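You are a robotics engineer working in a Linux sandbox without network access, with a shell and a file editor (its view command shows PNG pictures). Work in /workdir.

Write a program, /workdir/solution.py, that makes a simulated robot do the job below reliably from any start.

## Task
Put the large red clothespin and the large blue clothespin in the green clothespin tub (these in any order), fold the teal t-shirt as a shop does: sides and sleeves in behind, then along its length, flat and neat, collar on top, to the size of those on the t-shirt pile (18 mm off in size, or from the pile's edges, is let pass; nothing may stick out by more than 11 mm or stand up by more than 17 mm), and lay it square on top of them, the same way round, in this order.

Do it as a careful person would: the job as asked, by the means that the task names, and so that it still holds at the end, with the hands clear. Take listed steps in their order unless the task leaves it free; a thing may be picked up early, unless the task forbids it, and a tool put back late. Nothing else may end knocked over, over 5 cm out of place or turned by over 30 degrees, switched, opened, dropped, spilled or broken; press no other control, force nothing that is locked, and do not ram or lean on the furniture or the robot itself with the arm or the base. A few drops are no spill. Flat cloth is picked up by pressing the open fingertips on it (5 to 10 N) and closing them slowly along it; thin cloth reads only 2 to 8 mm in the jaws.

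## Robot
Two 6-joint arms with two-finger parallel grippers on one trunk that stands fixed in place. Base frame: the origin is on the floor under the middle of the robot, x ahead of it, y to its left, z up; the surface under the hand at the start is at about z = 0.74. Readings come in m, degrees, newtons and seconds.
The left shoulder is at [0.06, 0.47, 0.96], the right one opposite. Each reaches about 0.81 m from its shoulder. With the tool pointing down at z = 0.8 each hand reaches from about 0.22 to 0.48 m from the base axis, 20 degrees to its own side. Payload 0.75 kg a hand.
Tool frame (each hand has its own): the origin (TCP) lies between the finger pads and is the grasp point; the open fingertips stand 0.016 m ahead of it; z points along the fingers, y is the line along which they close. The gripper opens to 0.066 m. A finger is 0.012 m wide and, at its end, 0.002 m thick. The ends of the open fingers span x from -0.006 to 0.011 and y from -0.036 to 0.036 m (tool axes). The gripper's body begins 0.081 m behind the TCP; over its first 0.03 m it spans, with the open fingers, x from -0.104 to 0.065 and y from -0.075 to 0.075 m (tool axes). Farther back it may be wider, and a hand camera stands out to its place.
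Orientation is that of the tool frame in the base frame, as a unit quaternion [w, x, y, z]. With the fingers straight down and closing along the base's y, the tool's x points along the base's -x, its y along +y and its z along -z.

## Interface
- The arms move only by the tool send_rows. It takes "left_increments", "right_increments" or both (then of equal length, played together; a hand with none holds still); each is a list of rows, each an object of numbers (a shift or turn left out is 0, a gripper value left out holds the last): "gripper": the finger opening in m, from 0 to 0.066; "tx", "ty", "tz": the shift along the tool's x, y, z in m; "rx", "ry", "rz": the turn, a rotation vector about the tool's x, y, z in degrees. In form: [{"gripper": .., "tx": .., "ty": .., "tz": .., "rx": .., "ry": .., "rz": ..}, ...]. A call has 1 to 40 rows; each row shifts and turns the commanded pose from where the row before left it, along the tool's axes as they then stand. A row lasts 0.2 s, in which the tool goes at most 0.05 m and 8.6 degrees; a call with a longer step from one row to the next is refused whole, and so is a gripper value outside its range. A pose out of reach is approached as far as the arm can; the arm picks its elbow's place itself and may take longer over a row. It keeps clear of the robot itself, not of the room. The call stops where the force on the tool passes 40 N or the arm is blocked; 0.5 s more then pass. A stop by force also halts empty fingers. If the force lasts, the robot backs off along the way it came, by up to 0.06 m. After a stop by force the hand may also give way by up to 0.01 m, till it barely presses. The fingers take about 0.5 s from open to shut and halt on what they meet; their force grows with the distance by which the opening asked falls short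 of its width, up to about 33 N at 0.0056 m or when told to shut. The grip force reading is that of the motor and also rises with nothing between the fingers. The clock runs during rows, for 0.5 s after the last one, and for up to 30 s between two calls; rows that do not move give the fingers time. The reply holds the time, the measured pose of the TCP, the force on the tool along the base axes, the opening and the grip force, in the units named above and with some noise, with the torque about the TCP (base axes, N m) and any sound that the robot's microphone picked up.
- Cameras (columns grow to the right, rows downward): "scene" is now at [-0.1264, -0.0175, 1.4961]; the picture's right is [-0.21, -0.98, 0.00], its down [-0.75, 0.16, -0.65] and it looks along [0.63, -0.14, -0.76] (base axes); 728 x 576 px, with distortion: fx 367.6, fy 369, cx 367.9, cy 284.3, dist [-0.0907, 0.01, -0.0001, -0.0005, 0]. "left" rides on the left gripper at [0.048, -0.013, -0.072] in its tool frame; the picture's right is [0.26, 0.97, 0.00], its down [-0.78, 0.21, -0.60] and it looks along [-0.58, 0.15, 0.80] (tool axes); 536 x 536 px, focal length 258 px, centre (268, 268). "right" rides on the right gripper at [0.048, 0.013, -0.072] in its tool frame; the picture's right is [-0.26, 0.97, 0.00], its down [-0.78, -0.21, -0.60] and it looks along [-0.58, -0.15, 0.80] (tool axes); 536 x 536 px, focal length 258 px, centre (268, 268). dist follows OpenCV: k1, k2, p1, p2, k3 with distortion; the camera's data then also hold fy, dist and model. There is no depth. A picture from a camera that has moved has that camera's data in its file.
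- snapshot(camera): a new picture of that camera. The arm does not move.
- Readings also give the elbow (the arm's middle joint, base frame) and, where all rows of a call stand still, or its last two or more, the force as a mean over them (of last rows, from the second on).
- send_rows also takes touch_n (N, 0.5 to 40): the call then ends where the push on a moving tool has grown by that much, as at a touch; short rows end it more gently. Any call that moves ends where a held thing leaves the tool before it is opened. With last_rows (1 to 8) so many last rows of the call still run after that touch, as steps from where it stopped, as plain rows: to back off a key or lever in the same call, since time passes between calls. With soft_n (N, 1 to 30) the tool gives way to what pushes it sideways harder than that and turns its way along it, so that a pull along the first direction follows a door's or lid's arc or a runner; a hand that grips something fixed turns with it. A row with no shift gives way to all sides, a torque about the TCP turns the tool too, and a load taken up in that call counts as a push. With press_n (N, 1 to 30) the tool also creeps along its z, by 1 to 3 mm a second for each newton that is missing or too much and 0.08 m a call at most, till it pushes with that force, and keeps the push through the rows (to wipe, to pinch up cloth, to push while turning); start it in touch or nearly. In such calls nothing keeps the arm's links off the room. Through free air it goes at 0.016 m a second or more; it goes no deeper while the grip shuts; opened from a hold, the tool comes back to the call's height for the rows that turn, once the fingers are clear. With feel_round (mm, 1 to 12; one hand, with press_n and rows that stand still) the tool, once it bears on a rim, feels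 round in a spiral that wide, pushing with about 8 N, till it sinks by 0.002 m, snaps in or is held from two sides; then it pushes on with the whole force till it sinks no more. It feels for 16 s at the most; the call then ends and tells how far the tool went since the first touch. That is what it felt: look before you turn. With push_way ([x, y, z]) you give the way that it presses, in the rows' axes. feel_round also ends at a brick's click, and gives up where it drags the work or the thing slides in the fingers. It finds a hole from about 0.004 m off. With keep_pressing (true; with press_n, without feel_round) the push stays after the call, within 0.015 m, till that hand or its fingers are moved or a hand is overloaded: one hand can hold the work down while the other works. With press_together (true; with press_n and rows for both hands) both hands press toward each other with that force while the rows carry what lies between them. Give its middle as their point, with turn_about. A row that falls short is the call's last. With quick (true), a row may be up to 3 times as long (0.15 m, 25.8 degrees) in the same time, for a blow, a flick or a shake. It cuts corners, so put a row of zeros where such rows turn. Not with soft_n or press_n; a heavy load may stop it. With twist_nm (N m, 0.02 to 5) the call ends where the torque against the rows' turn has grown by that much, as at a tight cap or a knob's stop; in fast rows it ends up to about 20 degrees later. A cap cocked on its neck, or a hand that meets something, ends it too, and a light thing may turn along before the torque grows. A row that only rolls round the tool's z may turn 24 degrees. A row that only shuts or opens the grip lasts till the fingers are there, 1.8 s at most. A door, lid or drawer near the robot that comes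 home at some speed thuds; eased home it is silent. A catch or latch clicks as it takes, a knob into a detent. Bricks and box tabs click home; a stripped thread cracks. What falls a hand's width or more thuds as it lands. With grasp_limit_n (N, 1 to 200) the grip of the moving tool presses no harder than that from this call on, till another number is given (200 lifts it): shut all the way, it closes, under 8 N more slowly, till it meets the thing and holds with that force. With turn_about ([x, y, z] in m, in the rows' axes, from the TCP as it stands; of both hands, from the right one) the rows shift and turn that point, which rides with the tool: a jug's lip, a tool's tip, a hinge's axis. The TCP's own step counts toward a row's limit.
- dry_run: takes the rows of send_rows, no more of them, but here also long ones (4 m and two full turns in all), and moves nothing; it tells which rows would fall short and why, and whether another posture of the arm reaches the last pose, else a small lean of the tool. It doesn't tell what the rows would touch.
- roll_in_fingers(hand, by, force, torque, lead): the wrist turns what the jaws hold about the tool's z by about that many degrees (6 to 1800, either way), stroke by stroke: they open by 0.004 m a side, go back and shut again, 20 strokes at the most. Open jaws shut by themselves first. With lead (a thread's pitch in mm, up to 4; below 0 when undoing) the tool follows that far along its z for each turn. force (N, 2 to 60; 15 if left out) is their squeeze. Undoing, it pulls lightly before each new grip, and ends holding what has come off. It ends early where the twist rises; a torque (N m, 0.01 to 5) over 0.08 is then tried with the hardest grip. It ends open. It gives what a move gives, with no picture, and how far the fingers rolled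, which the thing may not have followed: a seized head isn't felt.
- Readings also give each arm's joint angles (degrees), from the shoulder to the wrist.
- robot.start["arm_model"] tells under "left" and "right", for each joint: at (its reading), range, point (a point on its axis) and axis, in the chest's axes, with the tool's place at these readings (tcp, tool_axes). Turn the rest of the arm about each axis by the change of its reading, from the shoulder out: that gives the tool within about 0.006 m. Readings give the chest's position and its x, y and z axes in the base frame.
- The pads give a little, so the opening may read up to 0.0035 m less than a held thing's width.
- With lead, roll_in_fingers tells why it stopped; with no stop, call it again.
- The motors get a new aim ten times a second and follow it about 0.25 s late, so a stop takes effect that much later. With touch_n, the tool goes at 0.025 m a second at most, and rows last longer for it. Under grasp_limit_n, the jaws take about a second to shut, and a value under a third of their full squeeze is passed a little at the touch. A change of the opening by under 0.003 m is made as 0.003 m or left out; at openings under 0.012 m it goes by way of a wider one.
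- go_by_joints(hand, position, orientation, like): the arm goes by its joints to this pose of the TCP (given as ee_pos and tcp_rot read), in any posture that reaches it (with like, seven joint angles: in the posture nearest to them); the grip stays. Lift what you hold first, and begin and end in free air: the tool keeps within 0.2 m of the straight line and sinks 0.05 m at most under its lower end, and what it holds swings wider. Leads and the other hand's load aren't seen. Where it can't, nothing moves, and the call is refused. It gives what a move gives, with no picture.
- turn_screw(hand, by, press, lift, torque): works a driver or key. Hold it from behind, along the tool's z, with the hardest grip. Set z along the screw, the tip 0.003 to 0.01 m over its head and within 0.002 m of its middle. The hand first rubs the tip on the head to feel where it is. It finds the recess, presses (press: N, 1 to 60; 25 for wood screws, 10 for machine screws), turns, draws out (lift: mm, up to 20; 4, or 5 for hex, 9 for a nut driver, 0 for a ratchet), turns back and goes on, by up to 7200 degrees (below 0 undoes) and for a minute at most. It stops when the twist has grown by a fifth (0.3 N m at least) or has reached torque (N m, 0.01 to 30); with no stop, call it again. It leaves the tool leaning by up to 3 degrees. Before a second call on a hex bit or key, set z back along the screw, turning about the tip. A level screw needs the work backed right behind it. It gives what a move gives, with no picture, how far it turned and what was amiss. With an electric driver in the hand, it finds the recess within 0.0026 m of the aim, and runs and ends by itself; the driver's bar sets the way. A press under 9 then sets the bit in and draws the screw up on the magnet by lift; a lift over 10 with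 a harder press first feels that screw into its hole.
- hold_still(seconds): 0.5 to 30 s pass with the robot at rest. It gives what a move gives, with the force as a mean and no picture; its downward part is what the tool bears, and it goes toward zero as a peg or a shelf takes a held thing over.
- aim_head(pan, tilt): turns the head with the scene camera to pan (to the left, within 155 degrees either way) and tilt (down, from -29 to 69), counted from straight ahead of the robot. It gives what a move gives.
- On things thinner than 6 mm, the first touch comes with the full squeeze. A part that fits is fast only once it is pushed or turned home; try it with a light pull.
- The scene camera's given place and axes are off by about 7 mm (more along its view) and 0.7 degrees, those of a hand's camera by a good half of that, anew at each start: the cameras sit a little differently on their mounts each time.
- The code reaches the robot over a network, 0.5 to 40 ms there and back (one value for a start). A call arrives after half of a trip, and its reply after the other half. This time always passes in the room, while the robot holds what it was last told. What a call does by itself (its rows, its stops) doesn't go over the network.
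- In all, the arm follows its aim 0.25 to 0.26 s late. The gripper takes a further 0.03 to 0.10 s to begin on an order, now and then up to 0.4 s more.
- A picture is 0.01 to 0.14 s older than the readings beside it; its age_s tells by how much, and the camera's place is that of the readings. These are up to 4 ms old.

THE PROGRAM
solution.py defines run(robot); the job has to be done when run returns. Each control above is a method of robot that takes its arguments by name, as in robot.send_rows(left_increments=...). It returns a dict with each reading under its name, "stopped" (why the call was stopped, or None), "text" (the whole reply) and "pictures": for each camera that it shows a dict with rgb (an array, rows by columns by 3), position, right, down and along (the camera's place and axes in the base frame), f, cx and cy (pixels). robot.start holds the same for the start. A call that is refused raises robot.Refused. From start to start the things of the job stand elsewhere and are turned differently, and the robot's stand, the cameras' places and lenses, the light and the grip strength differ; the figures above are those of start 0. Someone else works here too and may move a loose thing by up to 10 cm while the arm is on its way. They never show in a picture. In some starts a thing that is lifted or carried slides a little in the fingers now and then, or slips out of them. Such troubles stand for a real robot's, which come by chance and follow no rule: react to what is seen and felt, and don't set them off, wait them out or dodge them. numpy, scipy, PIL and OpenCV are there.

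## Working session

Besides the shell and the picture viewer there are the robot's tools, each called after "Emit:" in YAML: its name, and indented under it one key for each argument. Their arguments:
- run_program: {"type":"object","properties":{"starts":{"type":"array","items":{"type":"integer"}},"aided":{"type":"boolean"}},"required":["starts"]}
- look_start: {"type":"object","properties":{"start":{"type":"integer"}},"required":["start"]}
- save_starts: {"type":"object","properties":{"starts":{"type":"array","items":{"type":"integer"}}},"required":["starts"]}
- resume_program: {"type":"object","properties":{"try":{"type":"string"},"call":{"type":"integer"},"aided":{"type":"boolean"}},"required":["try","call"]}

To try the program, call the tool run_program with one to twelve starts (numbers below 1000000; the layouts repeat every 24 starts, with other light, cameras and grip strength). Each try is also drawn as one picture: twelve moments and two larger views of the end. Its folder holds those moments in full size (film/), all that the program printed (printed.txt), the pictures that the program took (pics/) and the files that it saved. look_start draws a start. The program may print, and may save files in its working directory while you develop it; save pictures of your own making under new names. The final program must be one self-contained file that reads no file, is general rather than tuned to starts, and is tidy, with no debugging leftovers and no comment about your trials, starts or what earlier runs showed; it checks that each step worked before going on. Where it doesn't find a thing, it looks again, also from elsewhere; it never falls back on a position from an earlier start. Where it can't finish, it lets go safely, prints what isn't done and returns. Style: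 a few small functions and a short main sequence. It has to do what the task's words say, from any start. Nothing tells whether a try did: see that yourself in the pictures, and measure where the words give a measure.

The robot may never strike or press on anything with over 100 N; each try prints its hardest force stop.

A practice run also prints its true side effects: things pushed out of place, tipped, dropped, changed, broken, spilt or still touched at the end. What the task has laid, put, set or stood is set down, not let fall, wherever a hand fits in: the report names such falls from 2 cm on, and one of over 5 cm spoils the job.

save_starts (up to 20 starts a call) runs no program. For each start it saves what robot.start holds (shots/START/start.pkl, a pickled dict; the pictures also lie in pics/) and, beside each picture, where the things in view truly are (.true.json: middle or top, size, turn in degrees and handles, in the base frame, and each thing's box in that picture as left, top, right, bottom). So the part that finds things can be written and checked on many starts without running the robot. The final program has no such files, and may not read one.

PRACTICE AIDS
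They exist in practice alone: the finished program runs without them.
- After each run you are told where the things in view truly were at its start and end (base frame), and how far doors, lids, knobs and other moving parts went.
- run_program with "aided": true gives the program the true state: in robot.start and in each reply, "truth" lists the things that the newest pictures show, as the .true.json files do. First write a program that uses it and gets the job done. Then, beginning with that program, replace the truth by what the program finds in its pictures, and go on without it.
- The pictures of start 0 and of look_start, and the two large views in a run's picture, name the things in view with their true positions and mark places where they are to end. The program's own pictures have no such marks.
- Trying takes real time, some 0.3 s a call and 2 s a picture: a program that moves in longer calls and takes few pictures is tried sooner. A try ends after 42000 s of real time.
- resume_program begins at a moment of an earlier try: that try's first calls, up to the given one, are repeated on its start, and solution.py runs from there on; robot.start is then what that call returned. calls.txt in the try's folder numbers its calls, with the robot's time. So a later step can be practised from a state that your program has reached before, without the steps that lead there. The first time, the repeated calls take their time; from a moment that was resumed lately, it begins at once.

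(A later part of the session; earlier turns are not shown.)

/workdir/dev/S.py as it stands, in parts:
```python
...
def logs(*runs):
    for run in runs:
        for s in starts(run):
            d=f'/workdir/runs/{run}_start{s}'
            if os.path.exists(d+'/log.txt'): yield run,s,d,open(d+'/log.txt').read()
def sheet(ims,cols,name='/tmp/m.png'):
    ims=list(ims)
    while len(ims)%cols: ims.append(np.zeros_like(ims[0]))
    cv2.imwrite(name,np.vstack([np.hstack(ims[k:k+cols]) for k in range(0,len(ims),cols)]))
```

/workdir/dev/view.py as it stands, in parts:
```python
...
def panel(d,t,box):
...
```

View /tmp/m.png

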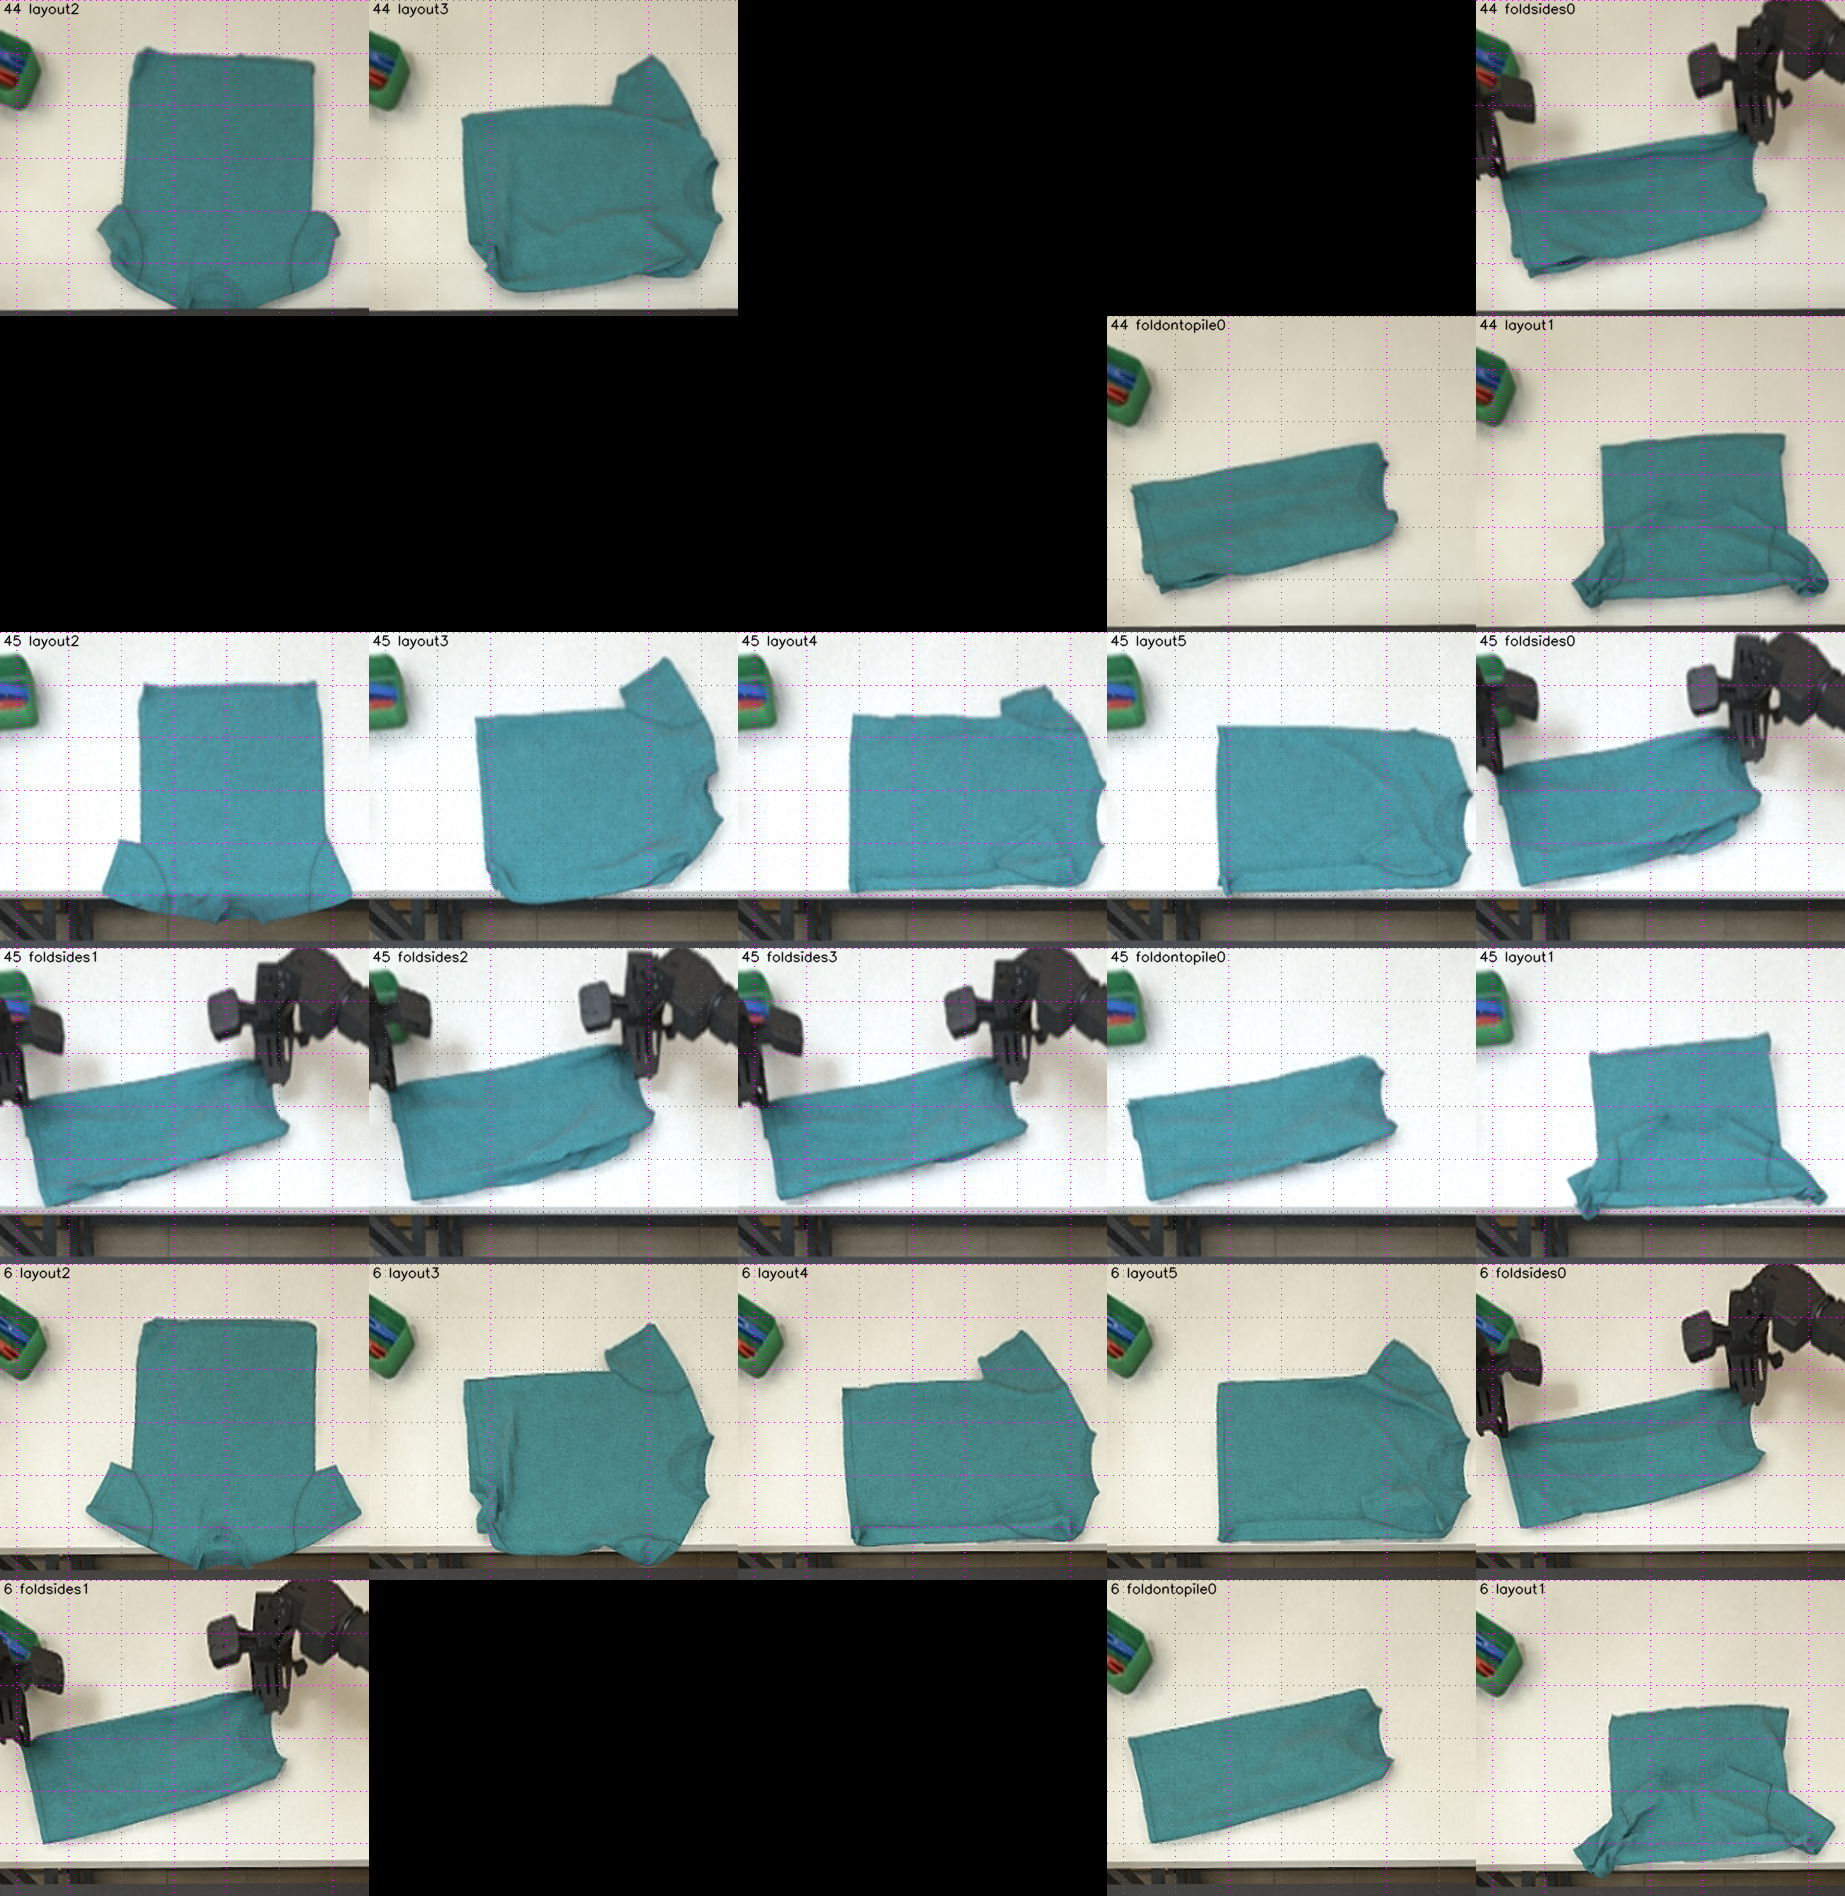

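```bash
cd /workdir && cat src/a_geometry.py src/b_sight.py
```

```text
"""Puts the clothespins in their tub, then spreads the t-shirt, folds it and lays it on the pile.

A pose is [x, y, z, yaw, lean along x, lean along y], in m and degrees; with no lean the fingers point down.
A shirt's frame has its origin in the middle of the hem, u toward the collar and v across.
"""
import re
from contextlib import suppress

import cv2
import numpy as np
from scipy.spatial import cKDTree
from scipy.spatial.transform import Rotation as Rot

TABLE, PILE_TOP = 0.74, 0.781
BODY_WIDTH, SHIRT_LENGTH = 0.345, 0.485
PILE_LENGTH, PILE_WIDTH = 0.244, 0.215
# The shirt with its sides folded in: its width and direction, and how far apart and open the hands take it.
STRIP_WIDTH, STRIP_ANGLE, GRIP_SPAN, BITE = 0.197, -80, 0.1, 0.06
FAR_FOLD = 0.091
HANDS = ('left', 'right')
SIDE = {'left': 1, 'right': -1}
OTHER = {'left': 'right', 'right': 'left'}
SHOULDER = {h: np.array([0.06, 0.47 * s, 0.96]) for h, s in SIDE.items()}
DOWN = Rot.from_matrix(np.diag([-1.0, 1.0, -1.0]))
UP = np.array([0.0, 0.0, 1.0])
FINGERTIPS, GRIPPER_CORNER = np.array([0.002, 0.0, 0.016]), np.array([-0.104, 0.0, -0.081])
# Lowest hue, highest hue and least saturation.
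COLOURS = {'red': (-15, 12, 0.3), 'orange': (14, 27, 0.42), 'green': (110, 155, 0.33),
           'teal': (162, 203, 0.22), 'blue': (212, 240, 0.33)}
# Length, width, foot and top of the rigid things, by their colour.
THINGS = {'red': (0.084, 0.018, 0.745, 0.753), 'blue': (0.084, 0.018, 0.745, 0.753),
          'green': (0.124, 0.094, 0.744, 0.778)}
CELL = 0.002
GRID = np.stack(np.meshgrid(np.arange(0.1, 1.0, CELL), np.arange(-1.0, 0.75, CELL), [0.0], indexing='ij'), -1)[:, :, 0]


class Miss(Exception):
    """A step did not work."""


def need(condition, what):
    if not condition:
        raise Miss(what)


# ---------------------------------------------------------------- geometry

def unit(angle):
    return np.array([np.cos(np.radians(angle)), np.sin(np.radians(angle)), 0.0])


def heading(vector):
    return np.degrees(np.arctan2(vector[1], vector[0]))


def near_angle(angle, to, period=180.0):
    return to + (angle - to + period / 2) % period - period / 2


def at(point, z):
    return np.array([point[0], point[1], z], float)


def apart(p, q):
    return np.hypot(p[0] - q[0], p[1] - q[1])


def radial(hand, point):
    return heading(at(point, 0) - SHOULDER[hand])


def rot(pose):
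    return Rot.from_rotvec([pose[5], -pose[4], 0], degrees=True) * Rot.from_euler('z', pose[3], degrees=True) * DOWN


def pose_at(point, yaw, lean=0.0, toward=0.0):
    return np.array([*point, yaw, *(lean * unit(toward))[:2]], float)


def pose_from(hand, point, turn):
    z = turn.apply(UP)
    pose = pose_at(point, 0, np.degrees(np.arccos(np.clip(-z[2], -1, 1))), heading(z))
    pose[3] = near_angle(-np.degrees((rot(pose).inv() * turn).as_rotvec()[2]), radial(hand, point), 360)
    return pose


def shifted(pose, by):
    return pose + np.array([*by, 0, 0, 0])


def tips(pose):
    return pose[:3] + rot(pose).apply(FINGERTIPS)


def tips_over(pose, point):
    return shifted(pose, at(point, 0) - at(tips(pose), 0))


def landed(pose, opening, z):
    """The pose at the height at which its lowest fingertip is at z."""
    corners = rot(pose).apply([[x, y * opening / 2, 0.016] for x in (-0.006, 0.011) for y in (-1, 1)])
    return shifted(pose, UP * (z - corners[:, 2].min() - pose[2]))


def strain(hand, pose):
    """Above zero where the wrist is out of reach or the upper arm would lie too low."""
    wrist = pose[:3] - rot(pose).apply(UP * 0.2) - SHOULDER[hand]
    far = np.linalg.norm(wrist)
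    upper_arm = np.arcsin(wrist[2] / far) + np.arccos(min((far ** 2 + 0.0035) / (0.6116 * far), 1))
    return max(far - 0.588, (np.radians(11) - upper_arm) * 0.05)


def moved(hand, pose, by=(0, 0, 0), toward=None):
    """The shifted pose, leaning as much more as its reach takes."""
    pose = shifted(pose, by)
    degree = pose_at([0, 0, 0], 0, 1, radial(hand, pose) if toward is None else toward)
    while strain(hand, pose) > max(0, strain(hand, pose + degree)):
        pose = pose + degree
    return pose


def reach(hand, point, yaw=None, lean=0.0, toward=None):
    toward = radial(hand, point) if toward is None else toward
    return moved(hand, pose_at(point, radial(hand, point) if yaw is None else yaw, lean, toward), toward=toward)


def pair(middle, span, angle, z, yaws=None, lean=0):
    """Both hands on a level line that points from the right one to the left one at this angle."""
    return {h: reach(h, at(at(middle, 0) + unit(angle) * s * span / 2, z), yaws and yaws[h], lean)
            for h, s in SIDE.items()}


def straddling(hand, point, angle, out, pitch, cost):
    """The fingertips on a point, closing along angle and leaning out and back, as nearly as the wrist allows."""
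    give = np.stack(np.meshgrid(np.arange(-30, 73, 3), np.arange(-39, 55, 3), np.arange(-20, 21, 5)), -1).reshape(-1, 3)
    tries = give[np.argsort(np.linalg.norm(give * cost, axis=1))] + [out, pitch, angle]
    yaw = -90 * SIDE[hand]
    for some in np.split(tries, [30, 600]):
        turns = Rot.from_euler('xyz', some * [-SIDE[hand], -1, 1], degrees=True) * rot(pose_at(point, yaw))
        wrist = point - turns.apply(UP * 0.216) - SHOULDER[hand]
        far, way = np.linalg.norm(wrist, axis=1), np.arctan2(wrist[:, 1], wrist[:, 0])
        slope = np.arcsin(wrist[:, 2] / far) - np.arccos(np.minimum((far ** 2 - 0.0035) / (0.6 * far), 1))
        forearm = Rot.from_euler('ZY', np.c_[way, -np.pi / 2 - slope]) * DOWN
        roll, bend, twist = (forearm.inv() * turns).as_euler('ZYZ', degrees=True).T
        fits = (far < 0.588) & (turns.apply(UP)[:, 2] < -0.1) & (abs(roll) < 105)
        fits &= (bend * np.cos(np.radians(roll)) > 12) | (bend > 42)
        fits &= abs(near_angle(-twist, angle + yaw - np.degrees(way), 360)) < 166
        for i in np.flatnonzero(fits):
            pose = pose_from(hand, point - turns[i].apply(FINGERTIPS), turns[i])
            if strain(hand, pose) <= 0:
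                return pose
    return straddling(hand, point - unit(radial(hand, point)) * 0.004, angle, out, pitch, cost)


# ---------------------------------------------------------------- pictures

def white_of(rgb):
    least = rgb.min(2)
    return np.median(rgb[least >= np.percentile(least, 95)], axis=0).astype(np.float32)


def project(pic, points):
    rays = np.asarray(points, float) - pic['position']
    depth = np.maximum(rays @ pic['along'], 1e-3)
    x, y = rays @ pic['right'] / depth, rays @ pic['down'] / depth
    k1, k2, p1, p2, k3 = pic.get('dist', np.zeros(5))
    r2 = np.minimum(x * x + y * y, 4.0)
    gain = 1 + r2 * (k1 + r2 * (k2 + r2 * k3))
    x, y = x * gain + 2 * p1 * x * y + p2 * (r2 + 2 * x * x), y * gain + 2 * p2 * x * y + p1 * (r2 + 2 * y * y)
    return np.stack([pic['cx'] + pic['f'] * x, pic['cy'] + pic.get('fy', pic['f']) * y], -1)


def view_of(pic, points):
    """The white-balanced colours that the picture shows at a grid of points."""
    pixels = project(pic, points).astype(np.float32)
    return cv2.remap(pic['rgb'].astype(np.float32) / pic['white'], pixels[..., 0], pixels[..., 1], cv2.INTER_LINEAR)


def square(half, step):
    steps = np.arange(-half, half + 1) * step
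    return np.stack(np.meshgrid(steps, steps, [0.0], indexing='ij'), -1)[:, :, 0]


def signs(pic, points, colour):
    """1 where the points have this colour, -1 where they show the bare table and 0 where something else is seen."""
    low, high, least = COLOURS[colour]
    hue, sat, val = cv2.split(cv2.cvtColor(cv2.GaussianBlur(view_of(pic, points), (0, 0), 0.8), cv2.COLOR_RGB2HSV))
    coloured = ((hue - low) % 360 < high - low) & (sat > least) & (val > 0.08)
    return np.where(coloured, 1, -1 * ((val > 0.3) & (sat <= least))).astype(np.float32)


def table_edges(pic):
    """The x of the table's front edge and the y of its left edge."""
    view = view_of(pic, GRID + UP * TABLE)
    white = (view.min(2) > 0.6) & (view.min(2) > 0.8 * view.max(2))
    front = np.argmax(white[:, abs(GRID[0, :, 1] + 0.1) < 0.4].mean(1) > 0.3)
    left = np.flatnonzero(white[front + 10:front + 200].mean(0) > 0.3).max(initial=0)
    return GRID[front, 0, 0], GRID[0, left, 1]


def footprint(pic, colour, points):
    """The signs of a rigid thing's colour, with its gaps filled and its height taken out."""
    _, width, *heights = THINGS[colour]
    brush = cv2.getStructuringElement(cv2.MORPH_ELLIPSE, (2 * int(width / 4 / CELL) + 1,) * 2)
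    layers = [signs(pic, points + UP * z, colour) for z in heights]
    return np.minimum(*(np.where(cv2.morphologyEx(layer.clip(0), cv2.MORPH_CLOSE, brush), 1, layer) for layer in layers))


def beyond(cells, colour, yaw):
    """How far the cells lie outside a rigid thing that stands in their middle."""
    length, width = THINGS[colour][:2]
    return np.maximum(abs(cells @ unit(yaw)) - length / 2, abs(cells @ unit(yaw + 90)) - width / 2)


def locate(pic, colour, points, least=0.4):
    """Middle and yaw of the rigid thing of this colour, or None: a rectangle is fitted to what is seen of it."""
    seen = footprint(pic, colour, points)

    def fit(yaw):
        out = beyond(square(45, CELL), colour, yaw)
        inside, around = (np.float32(band / band.sum()) for band in (abs(out + 0.006) < 0.006, abs(out - 0.006) < 0.006))
        score = cv2.filter2D(seen, -1, inside - around) * (cv2.filter2D(seen.clip(0), -1, inside) > 0.15)
        return score.max() / 2, yaw, score.argmax()

    rough = max(map(fit, range(-90, 90, 12)))[1]
    score, yaw, cell = max(map(fit, range(rough - 8, rough + 9, 2)))
    return (points.reshape(-1, 3)[cell], yaw) if score > least else None


def in_tub(pic, tub, colour):
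    cells = square(50, CELL)
    return (signs(pic, at(tub[0], 0.756) + cells, colour)[beyond(cells, 'green', tub[1]) < -0.004] > 0).sum() > 50


def offset(scene, close, point, colour):
    """How far from its place in the scene picture a hand's camera finds what lies round this point."""
    wide, narrow = signs(scene, point + square(65, 0.001), colour), signs(close, point + square(40, 0.001), colour)
    weight = np.exp(-(square(40, 1) ** 2).sum(2) / 1250).astype(np.float32)
    score = cv2.matchTemplate(cv2.GaussianBlur(wide, (0, 0), 2), narrow * weight, cv2.TM_CCORR)
    score /= (abs(narrow) * weight).sum() + 1
    best = (score - 1e-4 * (square(25, 1) ** 2).sum(2)).argmax()
    return -square(25, 0.001).reshape(-1, 3)[best] * (score.flat[best] > 0.7)


def mount_error(pic, pose, opening):
    """How far a hand's camera sits from its given place, told from where it sees the open fingertips."""
    rgb = cv2.GaussianBlur(pic['rgb'].astype(np.float32), (0, 0), 1.0) / white_of(pic['rgb'])
    dark = ((rgb.max(2) < 0.36) & (np.ptp(rgb, axis=2) < 0.06)).astype(np.uint8)
    labels = cv2.connectedComponents(cv2.morphologyEx(dark, cv2.MORPH_OPEN, np.ones((3, 3))))[1]
    rows, columns = np.nonzero(np.isin(labels, labels[400][labels[400] > 0]))
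    if not len(rows):
        return np.zeros(3)
    terms, shifts = [], []
    for side in (-1, 1):
        end = pose[:3] + rot(pose).apply([0.0066, side * (opening / 2 + 0.0011), 0.016])
        pixel = project(pic, end)
        score = np.where(np.hypot(columns - pixel[0], rows - pixel[1]) < 35, -rows - side * 0.6 * columns, -1e4)
        apex = score > score.max() - 1.5
        terms += [[-pic['f'], 0, pixel[0] - pic['cx']], [0, -pic['f'], pixel[1] - pic['cy']]]
        shifts += list(([columns[apex].mean(), rows[apex].mean()] - pixel) * ((end - pic['position']) @ pic['along']))
    error, misfit = np.linalg.lstsq(terms, shifts, rcond=None)[:2]
    return error if misfit[0] < 0.16 else np.zeros(3)


def tips_aside(pic, middle, angle, opening):
    """How far along this angle from their given middle a camera sees the two dark stalks of open fingertips."""
    cells = square(60, 0.001)[38:103]
    light = np.minimum(view_of(pic, middle + cells[..., :1] * UP + cells[..., 1:2] * unit(angle)).max(2), 0.4)
    stalks = (np.minimum(light[:, :-10], light[:, 10:]) - light[:, 5:-5]).clip(0).sum(0, keepdims=True)
    stalks, gap = cv2.GaussianBlur(stalks, (0, 0), 2)[0], round(opening * 1000) + 2
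    score = stalks[:-gap] + stalks[gap:]
    return (score.argmax() - (len(score) - 1) / 2) / 1000


# ---------------------------------------------------------------- the shirt's outline

def cloth(pic, z=TABLE + 0.004, colour='teal', points=GRID):
    """The outline of the largest cloth of this colour, taken to lie at this height."""
    mask = (signs(pic, points + UP * z, colour) > 0).astype(np.uint8)
    line = max(cv2.findContours(mask, cv2.RETR_EXTERNAL, cv2.CHAIN_APPROX_NONE)[0], key=cv2.contourArea, default=[])
    need(len(line) > 100, f'the {colour} t-shirt is not seen')
    return points[line[:, 0, 1], line[:, 0, 0]]


def box(outline):
    """Middle and yaw of the rectangle round a folded shirt whose collar points away from the robot."""
    middle, _, angle = cv2.minAreaRect(outline[:, :2].astype(np.float32))
    return at(middle, 0), near_angle(angle, 0, 90)


def area(outline):
    return cv2.contourArea(outline[:, :2].astype(np.float32))


def tip(outline, angle, depth=0.01):
    along = outline @ unit(angle)
    return outline[along > along.max() - depth].mean(0)


def inward(point, outline, by):
    way = outline.mean(0) - point
    return point + way / np.linalg.norm(way, axis=-1, keepdims=True) * by


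def ends(outline, origin, angle, aside):
    """Where a line along this angle, so far to the left of the origin, enters and leaves the outline."""
    off = abs((outline - origin) @ unit(angle + 90) - aside)
    along = (outline[off < off.min() + 0.005] - origin) @ unit(angle)
    return along.min(), along.max()


def hem_angle(outline):
    """The direction from hem to collar and how badly the outline's end there fits an open hem."""
    tree = cKDTree(outline)
    shape = np.array([(0, v) for v in np.linspace(-1, 1, 11)] + [(u, v) for u in np.linspace(0.03, 0.15, 5) for v in (-1, 1)])

    def misfit(angle):
        u, v = unit(angle), unit(angle + 90)
        start = np.percentile(outline @ u, 5)
        across = outline[outline @ u < start + 0.1] @ v
        origin = u * start + v * (across.max() + across.min()) / 2
        return tree.query(origin + shape[:, :1] * u + shape[:, 1:] * v * 0.168)[0].mean()

    angle = min(range(-270, 90, 3), key=misfit)
    return angle, misfit(angle)


def side_line(outline, angle, side, low=0.04, high=0.19):
    """The hem end and the direction of the shirt's left (1) or right (-1) edge, as seen from the hem."""
    limits = angle - 9, angle + 9
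    for _ in range(3):
        u, v = outline @ unit(angle), outline @ unit(angle + 90)
        start = np.percentile(u, 6)
        band = (u > start + low) & (u < start + high)
        need(band.any(), 'the t-shirt has no straight edge')
        band &= side * (v - (v[band].max() + v[band].min()) / 2) > 0
        angle = np.clip(angle + np.degrees(np.polyfit(u[band], v[band], 1)[0]), *limits)
    return unit(angle) * np.percentile(outline @ unit(angle), 6) + unit(angle + 90) * np.median(outline[band] @ unit(angle + 90)), angle


def collar(outline, origin, angle):
    """The middle between the collar's two points, or None where they do not stand out."""
    u, v = unit(angle), unit(angle + 90)
    end = outline[(outline - origin) @ u > SHIRT_LENGTH - 0.03]
    for aside in (0, -0.018, 0.018):
        sides = [end[abs((end - origin) @ v - aside - s * 0.055) < 0.03] for s in (1, -1)]
        if all(map(len, sides)):
            a, b = (tip(side, angle, 0.003) for side in sides)
            middle = (a + b) / 2
            notch = (middle - origin) @ u - ends(outline, origin, angle, (middle - origin) @ v)[1]
            if 0.085 < apart(a, b) < 0.13 and notch > 0.005 and abs((a - b) @ u) < 0.025:
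                return middle


def front_rib(pic, neck, angle):
    """How much darker than the chest the arc is on which the collar's rib lies on the front."""
    arc = np.radians(np.linspace(-55, 55, 23))[:, None]
    radii = np.r_[np.linspace(-0.013, -0.003, 6), np.linspace(0.004, 0.018, 6)]

    def contrast(depth, aside):
        u, v = -(depth + radii) * np.cos(arc), aside + (0.064 + radii) * np.sin(arc)
        grey = view_of(pic, at(neck, TABLE + 0.005) + u[..., None] * unit(angle) + v[..., None] * unit(angle + 90))[..., 1]
        return np.median(1 - grey[:, :6].mean(1) / grey[:, 6:].mean(1))

    return max(contrast(depth, aside) for depth in np.arange(0.066, 0.086, 0.003) for aside in (-0.005, 0, 0.005))
```

```bash
cd /workdir && cat src/c_arms.py; cat dev/x.py; cat dev/hooks.py; cat dev/S.py
```

```text
# ---------------------------------------------------------------- the arms

def leg(poses, opening=None, step=0.045, rows=1):
    """A straight move of hands to their poses; hands that are only named stay where they are."""
    return poses if isinstance(poses, dict) else dict.fromkeys(poses), opening, step, rows


def rows_needed(start, goal, step):
    way = np.linspace(start, goal, 5)
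    turn = 4 * max(np.degrees((rot(a).inv() * rot(b)).magnitude()) for a, b in zip(way, way[1:]))
    return int(np.ceil(max(np.linalg.norm((goal - start)[:3]) / step, turn / 8)))


def row(start, goal):
    back = rot(start).inv()
    numbers = *back.apply((goal - start)[:3]), *(back * rot(goal)).as_rotvec(degrees=True)
    return dict(zip(('tx', 'ty', 'tz', 'rx', 'ry', 'rz'), map(float, numbers)))


class Arms:
    """The robot, with the poses that it was last told and what is known of its cameras' errors."""

    def __init__(self, robot):
        self.robot, self.reading, self.errors = robot, robot.start, []
        self.aim = {h: self.pose(h) for h in HANDS}
        pictures = robot.start['pictures']
        self.white = {camera: white_of(pic['rgb']) for camera, pic in pictures.items()}
        self.mount = {h: mount_error(pictures[h], self.pose(h), self.width(h)) for h in HANDS}

    def pose(self, hand):
        turn = Rot.from_quat(np.roll(self.reading[hand + '_tcp_rot'], -1))
        return pose_from(hand, self.reading[hand + '_ee_pos'], turn)

    def width(self, hand):
        return min(self.reading[hand + '_grip_width'], 0.066)

    def holds(self, hand):
        return 0.0008 < self.width(hand) < 0.02

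    def look(self, camera='scene'):
        pic = {**self.robot.snapshot(camera=camera)['pictures'][camera], 'camera': camera, 'white': self.white[camera]}
        if camera == 'scene':
            error = np.median(self.errors[-7:] or [np.zeros(3)], axis=0)
        else:
            error = self.mount[camera] @ [pic['right'], pic['down'], pic['along']]
        return {**pic, 'error': error, 'position': pic['position'] + error}

    def learn(self, pic, off):
        """Notes that a hand found a thing so far from where the picture showed it."""
        if pic['camera'] == 'scene' and np.linalg.norm(off) < 0.035:
            self.errors.append(pic['error'] + off)

    def play(self, *legs):
        """Plays the legs one after the other; a leg that is out of reach is followed as far as it goes."""
        rows = {h: [] for h in HANDS if any(h in poses for poses, *_ in legs)}
        widths, ends_at = {h: self.width(h) for h in rows}, [0]
        for poses, opening, step, count in legs:
            goals = {h: self.aim[h] if poses.get(h) is None else poses[h] for h in rows}
            count = max(count, *(rows_needed(self.aim[h], goals[h], step) for h in rows))
            for h in rows:
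                way = np.linspace(self.aim[h], goals[h], count + 1)
                rows[h] += map(row, way, way[1:])
                if h in poses and opening is not None and abs(opening - widths[h]) > 0.001:
                    for one, width in zip(rows[h][-count:], np.linspace(widths[h], opening, count + 1)[1:]):
                        one['gripper'] = widths[h] = float(width)
            self.aim.update(goals)
            ends_at.append(ends_at[-1] + count)
        for first in range(0, ends_at[-1], 40):
            try:
                self.reading = self.robot.send_rows(**{h + '_increments': rows[h][first:first + 40] for h in rows})
            except self.robot.Refused as refusal:
                self.reading = {**self.reading, 'stopped': f'refused: {refusal}'}
            short = re.search(r'out of reach.*?row (\d+)', self.reading['text'])
            if short or self.reading['stopped']:
                self.aim.update({h: self.pose(h) for h in rows})
                need(not self.reading['stopped'], self.reading['stopped'])
                played = np.searchsorted(ends_at, first + int(short[1]))
                return self.play(leg(list(legs[played - 1][0]), legs[played - 1][1]), *legs[played:])


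def raised(poses, by):
    return {h: moved(h, pose, UP * by) for h, pose in poses.items()}


def park(arms, hands=HANDS):
    arms.play(leg(raised({h: arms.aim[h] for h in hands}, 0.07)),
              leg({h: pose_at([0.33, 0.5 * SIDE[h], 1.0], 0) for h in hands}))


def let_go(arms, opening=0.035, hands=HANDS):
    arms.play(leg({h: shifted(arms.aim[h], UP * 0.003) for h in hands}, opening, rows=2))
    park(arms, hands)


def dangle(arms, hand, *way):
    """Leads the cloth that hangs from one hand through these points."""
    yaw = near_angle(arms.aim[hand][3], -40 * SIDE[hand], 360)
    arms.play(*(leg({hand: reach(hand, point, yaw, 20)}, rows=2) for point in way))


def lower_in_heap(arms, hand):
    y = 0.14 + 0.04 * SIDE[hand]
    dangle(arms, hand, [0.44, 0.05, 1.0], [0.45, y, 1.25], [0.45, y, 1.25], [0.45, y, 0.8])


def put_down(arms):
    """After a miss: lowers whatever is still held, lets go and clears the view."""
    holding = [h for h in HANDS if arms.holds(h)]
    with suppress(Miss):
        if len(holding) == 1 and arms.aim[holding[0]][2] > 0.87:
            let_go(arms, hands=[OTHER[holding[0]]])
            lower_in_heap(arms, holding[0])
        if holding:
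            arms.play(leg({h: moved(h, arms.aim[h], UP * min(0, 0.765 - arms.aim[h][2])) for h in holding}, step=0.02))
    with suppress(Miss):
        let_go(arms)


def attempt(arms, tries, step, *args):
    for tries_left in reversed(range(tries)):
        try:
            return step(arms, *args)
        except Miss:
            put_down(arms)
            if not tries_left:
                raise


# ---------------------------------------------------------------- clothespins and tub

def find(arms, colour, site):
    """A picture that shows a rigid thing, and its place; the hands' cameras help where the head's does not see it."""
    for camera in ('scene', *HANDS):
        if camera in HANDS:
            arms.play(leg({camera: reach(camera, [0.42, 0.22 * SIDE[camera], 1.05], 0)}))
        pic = arms.look(camera)
        if camera in HANDS:
            park(arms, [camera])
        place = locate(pic, colour, GRID[:, GRID[0, :, 1] < site.left])
        if place:
            return pic, place
    raise Miss(f'nothing {colour} is seen')


def take(arms, pose, lift, thinnest):
    poses = {'left': shifted(pose, at(arms.aim['left'] - arms.pose('left'), 0) * 0.5)}
    arms.play(leg(raised(poses, 0.03)), leg(poses, step=0.015), leg(['left'], 0.0), leg(raised(poses, lift), step=0.03))
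    need(thinnest < arms.width('left') < 0.022, 'the grip is empty')


def take_pin(arms, site, colour):
    """Comes down on a clothespin, looking at it again from two heights, and lifts it."""
    def on_pin(middle, yaw):
        return reach('left', at(middle, 0.757), near_angle(yaw, radial('left', middle)))

    pic, seen = find(arms, colour, site)
    pin = seen
    for height in (0.09, 0.035):
        poses = {'left': on_pin(*pin)}
        arms.play(leg(raised(poses, 0.09), 0.045), leg(raised(poses, height)))
        pin = locate(arms.look('left'), colour, pin[0] + square(90, CELL))
        need(pin, f'the {colour} clothespin is not where it was seen')
    arms.learn(pic, pin[0] - seen[0])
    take(arms, on_pin(*pin), 0.075, 0.01)


def over_tub(arms, site, tub, pose_for, opening=None):
    """Brings the left hand over the tub and follows it if it has been moved meanwhile."""
    arms.play(leg(raised({'left': pose_for(*tub)}, 0.07), opening))
    for _ in range(4):
        before, tub = tub, locate(arms.look(), 'green', tub[0] + square(100, CELL), 0.3)
        if tub is None:
            arms.play(leg({'left': reach('left', [0.32, site.left - 0.08, 0.85])}))
            tub = find(arms, 'green', site)[1]
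        arms.play(leg(raised({'left': pose_for(*tub)}, 0.07)))
        if apart(before[0], tub[0]) < 0.025 and abs(near_angle(before[1] - tub[1], 0)) < 15:
            return tub
    raise Miss('the tub is not where it was seen')


def stow_pin(arms, site, colour, aside):
    def in_lane(middle, yaw):
        yaw = near_angle(yaw, radial('left', middle))
        pose = reach('left', at(middle + unit(yaw + 90) * aside, 0.759), yaw)
        return moved('left', pose, at(pose[4:], 0) * 0.0002)

    pic, tub = find(arms, 'green', site)
    if in_tub(pic, tub, colour):
        return
    take_pin(arms, site, colour)
    tub = over_tub(arms, site, tub, in_lane)
    need(arms.holds('left'), f'the {colour} clothespin slipped out')
    poses = {'left': shifted(in_lane(*tub), at(arms.aim['left'] - arms.pose('left'), 0) * 0.5)}
    arms.play(leg(raised(poses, 0.06)), leg(poses, step=0.02), leg(['left'], rows=3), leg(['left'], 0.025, rows=2),
              leg(raised(poses, 0.09)))
    need(in_tub(arms.look('left'), tub, colour), f'the {colour} clothespin is not in the tub')
    park(arms, ['left'])


def carry_tub(arms, site, goal):
    """Carries the tub by its nearer long wall, just clear of the table."""
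    def on_wall(middle, yaw):
        way = radial('left', (middle + goal) / 2)
        wall = middle - unit(near_angle(yaw + 90, way)) * 0.048
        pose = moved('left', reach('left', at(wall, 0.777), near_angle(yaw, way)), goal - middle)
        return shifted(pose, middle - goal)

    tub = over_tub(arms, site, find(arms, 'green', site)[1], on_wall, 0.05)
    take(arms, on_wall(*tub), 0.015, 0.0008)
    poses = {'left': shifted(on_wall(*tub), goal - tub[0])}
    arms.play(leg(raised(poses, 0.015), step=0.03), leg(poses))
    let_go(arms, hands=['left'])
    need(apart(find(arms, 'green', site)[1][0], goal) < 0.035, 'the tub is not where it should be')

def experiment():
    global attempt, leave_fold, edges, check_edges, drape, fold_onto_pile, next_move, to_go
    _edges, _leave, _attempt, _drape, _fold, _next, _to_go = edges, leave_fold, attempt, drape, fold_onto_pile, next_move, to_go
    DEV.round = DEV.drape = -1; DEV.moves = 0
    def edges(*a):
        e = _edges(*a); log('   edges', sys._getframe(1).f_code.co_name, (e * 1000).astype(int).tolist()); return e
    def packet(arms, pile, tag):
        o = cloth(arms.look('scene', tag), PILE_TOP + 0.014)
        e = _edges(o, pile[0], pile[1], (-0.1, -0.05, 0, 0.05, 0.085)); f = _edges(o, pile[0], pile[1] - 90, (-0.08, -0.055, 0, 0.055, 0.08))
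        log('PACKET', tag, 'R', (e[:, 0] * 1000).astype(int), 'L', (e[:, 1] * 1000).astype(int), 'near', (f[:, 0] * 1000).astype(int), 'far', (f[:, 1] * 1000).astype(int))
    def hands(arms, tag):
        log('HANDS', tag, {h: [np.round(arms.aim[h], 4).tolist(), np.round(arms.pose(h), 4).tolist(), arms.width(h)] for h in HANDS})
    def to_go(arms, hand, *pile):
        r = _to_go(arms, hand, *pile); log('TOGO', hand, round(r * 1000)); return r
    def drape(arms, hang, pile):
        DEV.drape += 1; _drape(arms, hang, pile); log('DRAPE', DEV.drape, brief(hang), brief(pile)); hands(arms, f'd{DEV.drape}')
    def leave_fold(arms):
        pile = sys._getframe(1).f_locals['pile']
        packet(arms, pile, 'pulled'); hands(arms, 'pulled'); [to_go(arms, h, *pile) for h in HANDS]; _leave(arms); packet(arms, pile, 'end0')
    def check_edges(arms, *pile):
        packet(arms, pile, 'end1'); c, yaw = pile
        with suppress(Miss):
            arms.play(leg({'right': pose_at(at(c - unit(yaw + 90) * 0.0, 0.93), yaw + 90, -30, yaw + 90)}, 0.066)); arms.look('right', 'topR'); park(arms, ['right'])
    def next_move(*a):
        DEV.moves += 1; need(DEV.moves < 11, 'move cap'); return _next(*a)

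# ================================================================ development hooks
import sys, time
LAYOUT = {(0.553, 0.215): 0, (0.531, 0.215): 1, (0.615, 0.159): 2, (0.46, 0.087): 3, (0.554, 0.218): 4, (0.544, 0.256): 5, (0.586, 0.096): 6, (0.534, 0.153): 7, (0.541, 0.194): 8, (0.449, 0.037): 9, (0.465, 0.265): 10, (0.522, 0.044): 11, (0.604, 0.17): 12, (0.545, 0.276): 13, (0.592, 0.271): 14, (0.564, 0.336): 15, (0.532, 0.129): 16, (0.576, 0.312): 17, (0.461, 0.0): 18, (0.631, 0.127): 19, (0.571, 0.119): 20, (0.639, 0.137): 21, (0.577, 0.123): 22, (0.463, 0.253): 23}
DEV = type('Dev', (), dict(n=0, t0=time.time(), truth=None, tags={}, arms=None, layout=None, pile={}))

def log(*a):
    with open('log.txt', 'a') as f: f.write(' '.join(str(np.round(x, 3)) if isinstance(x, (np.ndarray, float)) else str(x) for x in a) + '\n')

class Spy:
    def __init__(s, robot): s.robot, s.start, s.Refused = robot, robot.start, robot.Refused
    def __getattr__(s, name):
        def call(**kw):
            r = getattr(s.robot, name)(**kw); DEV.n += 1
            for t in r.get('truth', []):
                if 'teal' in t['name']: DEV.truth = t
                if 'folded' in t['name']: DEV.pile[t['name'].split()[1]] = t
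            if name == 'send_rows':
                A = DEV.arms; A.reading = r
                for h in HANDS:
                    if h + '_increments' in kw:
                        p = A.pose(h)
                        log(f"#{DEV.n} t={r['t']} r={time.time()-DEV.t0:.0f} {h[0]} {np.round(p[:3],3)} {np.round(p[3:]).astype(int)} err={np.round((p-A.aim[h])[:3]*1000).astype(int)} F={r[h+'_wrist_force']} w={A.width(h)}")
                x = ' | '.join(l for l in r['text'].split('\n') if not l.startswith(('left_', 'right_', 'chest', 'head', 'stops so far', 'left joints', 'right joints', 't:')))
                if x: log('   !!', x[:220])
            return r
        return call

_look, _init = Arms.look, Arms.__init__
def _new_init(s, robot):
    DEV.arms = s; _init(s, robot)
def _new_look(s, camera='scene', tag=None):
    pic = _look(s, camera)
    if tag is None:
        f = sys._getframe(1)
        while f.f_code.co_name in ('hover', 'pinch', 'wrapped', '<genexpr>'): f = f.f_back
        name = f.f_code.co_name.replace('_', '') + ('' if camera == 'scene' else camera[0].upper())
        DEV.tags[name] = DEV.tags.get(name, -1) + 1; tag = f'{name}{DEV.tags[name]}'
    t = DEV.truth
    log(f"#{DEV.n} snap {camera} {tag}", *([f"own={t['own_corners']} neck={t['neck']} open={t['lies_open']} top={t['top_z']}", t.get('corners') if tag.startswith('end') else ''] if t and camera == 'scene' else []), pic['error'] if camera == 'scene' else '')
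    if camera == 'scene' and DEV.pile and not tag.startswith(('find', 'overtub', 'layout', 'spread', 'take', 'foldsides')):
        log('   PILE', tag, {k: [b for a, b in v.items() if a not in ('name', 'box', 'size')] for k, v in DEV.pile.items()})
    np.savez_compressed(f'tag_{tag}.npz', **{k: np.array(v) for k, v in pic.items() if k in ('white', 'rgb', 'position', 'right', 'down', 'along', 'f', 'fy', 'cx', 'cy', 'dist')})
    return pic
Arms.look, Arms.__init__ = _new_look, _new_init

def brief(x):
    if isinstance(x, np.ndarray): return np.round(x, 3).tolist() if x.size < 7 else '[..]'
    if isinstance(x, (float, np.floating)): return round(float(x), 3)
    if isinstance(x, dict): return 'pic' if 'rgb' in x else {k: brief(v) for k, v in x.items()}
    if isinstance(x, (tuple, list)): return [brief(v) for v in x]
    if isinstance(x, Arms): return 'A'
    if isinstance(x, Site): return 'S'
    if hasattr(x, '__name__'): return x.__name__
    return brief(vars(x)) if hasattr(x, '__dict__') else x

def trace(name, enter=True):
    f = globals()[name]
    def wrapped(*a, **k):
        if enter: log('>>', name, brief(a[1:]))
        try: r = f(*a, **k)
        except Miss as m:
            log('MISS', name, m); raise
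        if r is not None or not enter: log('<<', name, brief(r))
        return r
    wrapped.__name__ = name; globals()[name] = wrapped

def start_tracing():
    for n in 'stow_pin carry_tub spread turn_over lay_by_hem draw_left lay_by_side fold_sides take_middle lay_on_pile push_pile put_down pinch pull_off put_pile_back'.split(): trace(n)
    for n in 'locate in_tub offset hem_angle fold_lines front_rib box strip_of table_edges tips_aside'.split(): trace(n, False)

_run = run
def run(robot):
    T = {t['name']: t for t in robot.start.get('truth', [])}
    if 'peg tub' in T: DEV.layout = LAYOUT.get(tuple(T['peg tub']['top'][:2]))
    if 'experiment' in globals(): experiment()
    start_tracing()
    _run(Spy(robot))
import sys,re,glob,os,types; sys.path.insert(0,'/workdir/dev')
from view import *
def source(d='src'):
    S=types.ModuleType('S'); exec(''.join(open(f'/workdir/{d}/{f}.py').read() for f in ('a_geometry','b_sight','c_arms','d_shirt')),S.__dict__); return S
S=source()
def starts(run): return sorted([int(d.split('start')[-1]) for d in glob.glob(f'/workdir/runs/{run}_start*')])
def logs(*runs):
    for run in runs:
        for s in starts(run):
            d=f'/workdir/runs/{run}_start{s}'
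            if os.path.exists(d+'/log.txt'): yield run,s,d,open(d+'/log.txt').read()
def sheet(ims,cols,name='/tmp/m.png'):
    ims=list(ims)
    while len(ims)%cols: ims.append(np.zeros_like(ims[0]))
    cv2.imwrite(name,np.vstack([np.hstack(ims[k:k+cols]) for k in range(0,len(ims),cols)]))
```

```bash
cd /workdir && cat dev/view.py; cat /tmp/q8.py; for r in 025 026 027 028 029; do for d in runs/${r}_*; do echo "$d $(ls $d | grep -c tag_foldsides) $(ls $d | grep -c tag_layout) $(ls $d | grep -c tag_foldontopile)"; done; done
```

```text
"""view.py run starts tags [x0 x1 y0 y1 res z]: top views of tagged pictures, one row a start"""
import sys, glob, os; sys.path.insert(0,'/workdir/dev')
from cam import *
def tagged(d,t):
    f=f'{d}/tag_{t}.npz'
    if not os.path.exists(f): return None
    return {k:(v if v.ndim else float(v)) for k,v in np.load(f).items()}
def panel(d,t,box):
    x0,x1,y0,y1,res,z=box; raw=t.startswith('@'); p=tagged(d,t.lstrip('@'))
    H,W=len(np.arange(x1,x0,-res)),len(np.arange(y1,y0,-res))
    if p is None: return np.zeros((H,W,3),np.uint8)
    if raw:
        im=p['rgb']
        if im.shape[1]>600: im=im[20:450,150:650]
        im=cv2.resize(im,(W,H),interpolation=cv2.INTER_AREA)
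    else:
        im=ortho(p,z,x0,x1,y0,y1,res)
        for x in np.arange(-1,1.01,0.1):
            r=int(round((x1-x)/res)); c=int(round((y1-x)/res))
            if 0<=r<H: im[r,::6]=(255,0,255)
            if 0<=c<W: im[::6,c]=(255,0,255)
    im=im.copy(); cv2.putText(im,d.split('start')[-1]+' '+t,(3,13),0,0.45,(0,0,0),1,cv2.LINE_AA)
    return im[:,:,::-1]
if __name__=='__main__':
    run=sys.argv[1]; starts=sys.argv[2].split(','); tags=sys.argv[3].split(',')
    box=[0.2,0.8,-0.33,0.33,0.0025,0.745]; cols=int(os.environ.get('COLS',0))
    for k,v in enumerate(sys.argv[4:]): box[k]=float(v)
    if starts==['all']: starts=sorted([d.split('start')[-1] for d in glob.glob(f'/workdir/runs/{run}_start*')],key=int)
    ims=[panel(f'/workdir/runs/{run}_start{s}',t,box) for s in starts for t in tags]
    cols=cols or len(tags)
    while len(ims)%cols: ims.append(np.zeros_like(ims[0]))
    cv2.imwrite('/tmp/m.png',np.vstack([np.hstack(ims[k:k+cols]) for k in range(0,len(ims),cols)]))
import sys,re,glob,os; sys.path.insert(0,'/workdir/dev')
from view import *
import types
S=types.ModuleType('S'); exec(''.join(open(f'/workdir/src/{f}.py').read() for f in ('a_geometry','b_sight','c_arms','d_shirt')),S.__dict__)
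run=sys.argv[1]; W=[]
for s in sorted([int(d.split('start')[-1]) for d in glob.glob(f'/workdir/runs/{run}_start*')]):
  d=f'/workdir/runs/{run}_start{s}'
  for k in range(4):
    p=tagged(d,f'foldontopile{k}')
    if p is None: break
    try: o,a,m=S.strip_of(p)
    except S.Miss as e: print(s,k,e); continue
    e=S.edges(o,m,a,(-0.21,-0.15,-0.08,0,0.08,0.13,0.17))
    W.append(e); print(s,k,round(a,1),'near',(e[:,0]*1000).astype(int),'far',(e[:,1]*1000).astype(int),'w',(np.diff(e)[:,0]*1000).astype(int))
W=np.array(W); print((W.mean(0).T*1000).round(),(np.diff(W.mean(0))[:,0]*1000).round())
runs/025_start0 1 4 1
runs/025_start1 1 4 1
runs/025_start10 2 4 1
runs/025_start15 1 4 1
runs/025_start16 1 4 1
runs/025_start17 2 4 1
runs/025_start23 1 4 1
runs/025_start3 2 4 1
runs/025_start4 1 4 1
runs/025_start5 1 4 1
runs/025_start6 1 4 1
runs/025_start7 1 6 1
runs/026_start0 1 20 0
runs/026_start1 3 17 1
runs/026_start10 7 5 1
runs/026_start15 5 14 1
runs/026_start16 6 12 1
runs/026_start17 6 26 0
runs/026_start23 3 19 1
runs/026_start3 9 4 1
runs/026_start4 6 20 0
runs/026_start5 6 15 1
runs/026_start6 6 4 1
runs/026_start7 3 22 0
runs/027_start11 2 4 1
runs/027_start12 1 4 1
runs/027_start13 1 4 1
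runs/027_start14 2 4 1
runs/027_start18 3 4 1
runs/027_start19 1 4 1
runs/027_start2 1 4 1
runs/027_start20 4 31 1
runs/027_start21 1 6 1
runs/027_start22 3 4 1
runs/027_start8 1 4 1
runs/027_start9 3 4 1
runs/028_start0 2 9 2
runs/028_start1 4 9 2
runs/028_start10 2 11 2
runs/028_start15 0 16 0
runs/028_start16 1 13 1
runs/028_start17 5 11 2
runs/028_start23 5 10 2
runs/028_start3 1 14 1
runs/028_start4 3 13 2
runs/028_start5 6 7 2
runs/028_start6 4 14 1
runs/028_start7 1 14 1
runs/029_start26 1 4 1
runs/029_start31 2 9 1
runs/029_start32 1 4 1
runs/029_start33 1 4 1
runs/029_start35 2 4 1
runs/029_start36 1 4 1
runs/029_start41 1 4 1
runs/029_start42 1 4 1
runs/029_start44 1 4 1
runs/029_start45 4 6 1
runs/029_start46 1 4 1
runs/029_start6 2 6 1
```

```bash
cd /workdir && cat > /tmp/s1.py <<'E'
import sys; sys.path.insert(0,'/workdir/dev')
from S import *
ims=[]
for run in sys.argv[1:]:
  for _,s,d,L in logs(run):
    tags=re.findall(r'snap scene (\w+)',L)
    for i,t in enumerate(tags):
        if t.startswith('foldontopile'):
            lay=[x for x in tags[:i] if x.startswith('layout')][-1]
            ims+=[panel(d,lay,(0.24,0.76,-0.25,0.39,0.0021,0.746)),panel(d,t,(0.2,0.72,-0.2,0.44,0.0021,0.748))]
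sheet(ims,6)
E
python3 /tmp/s1.py 029
```

```text
(no output)
```

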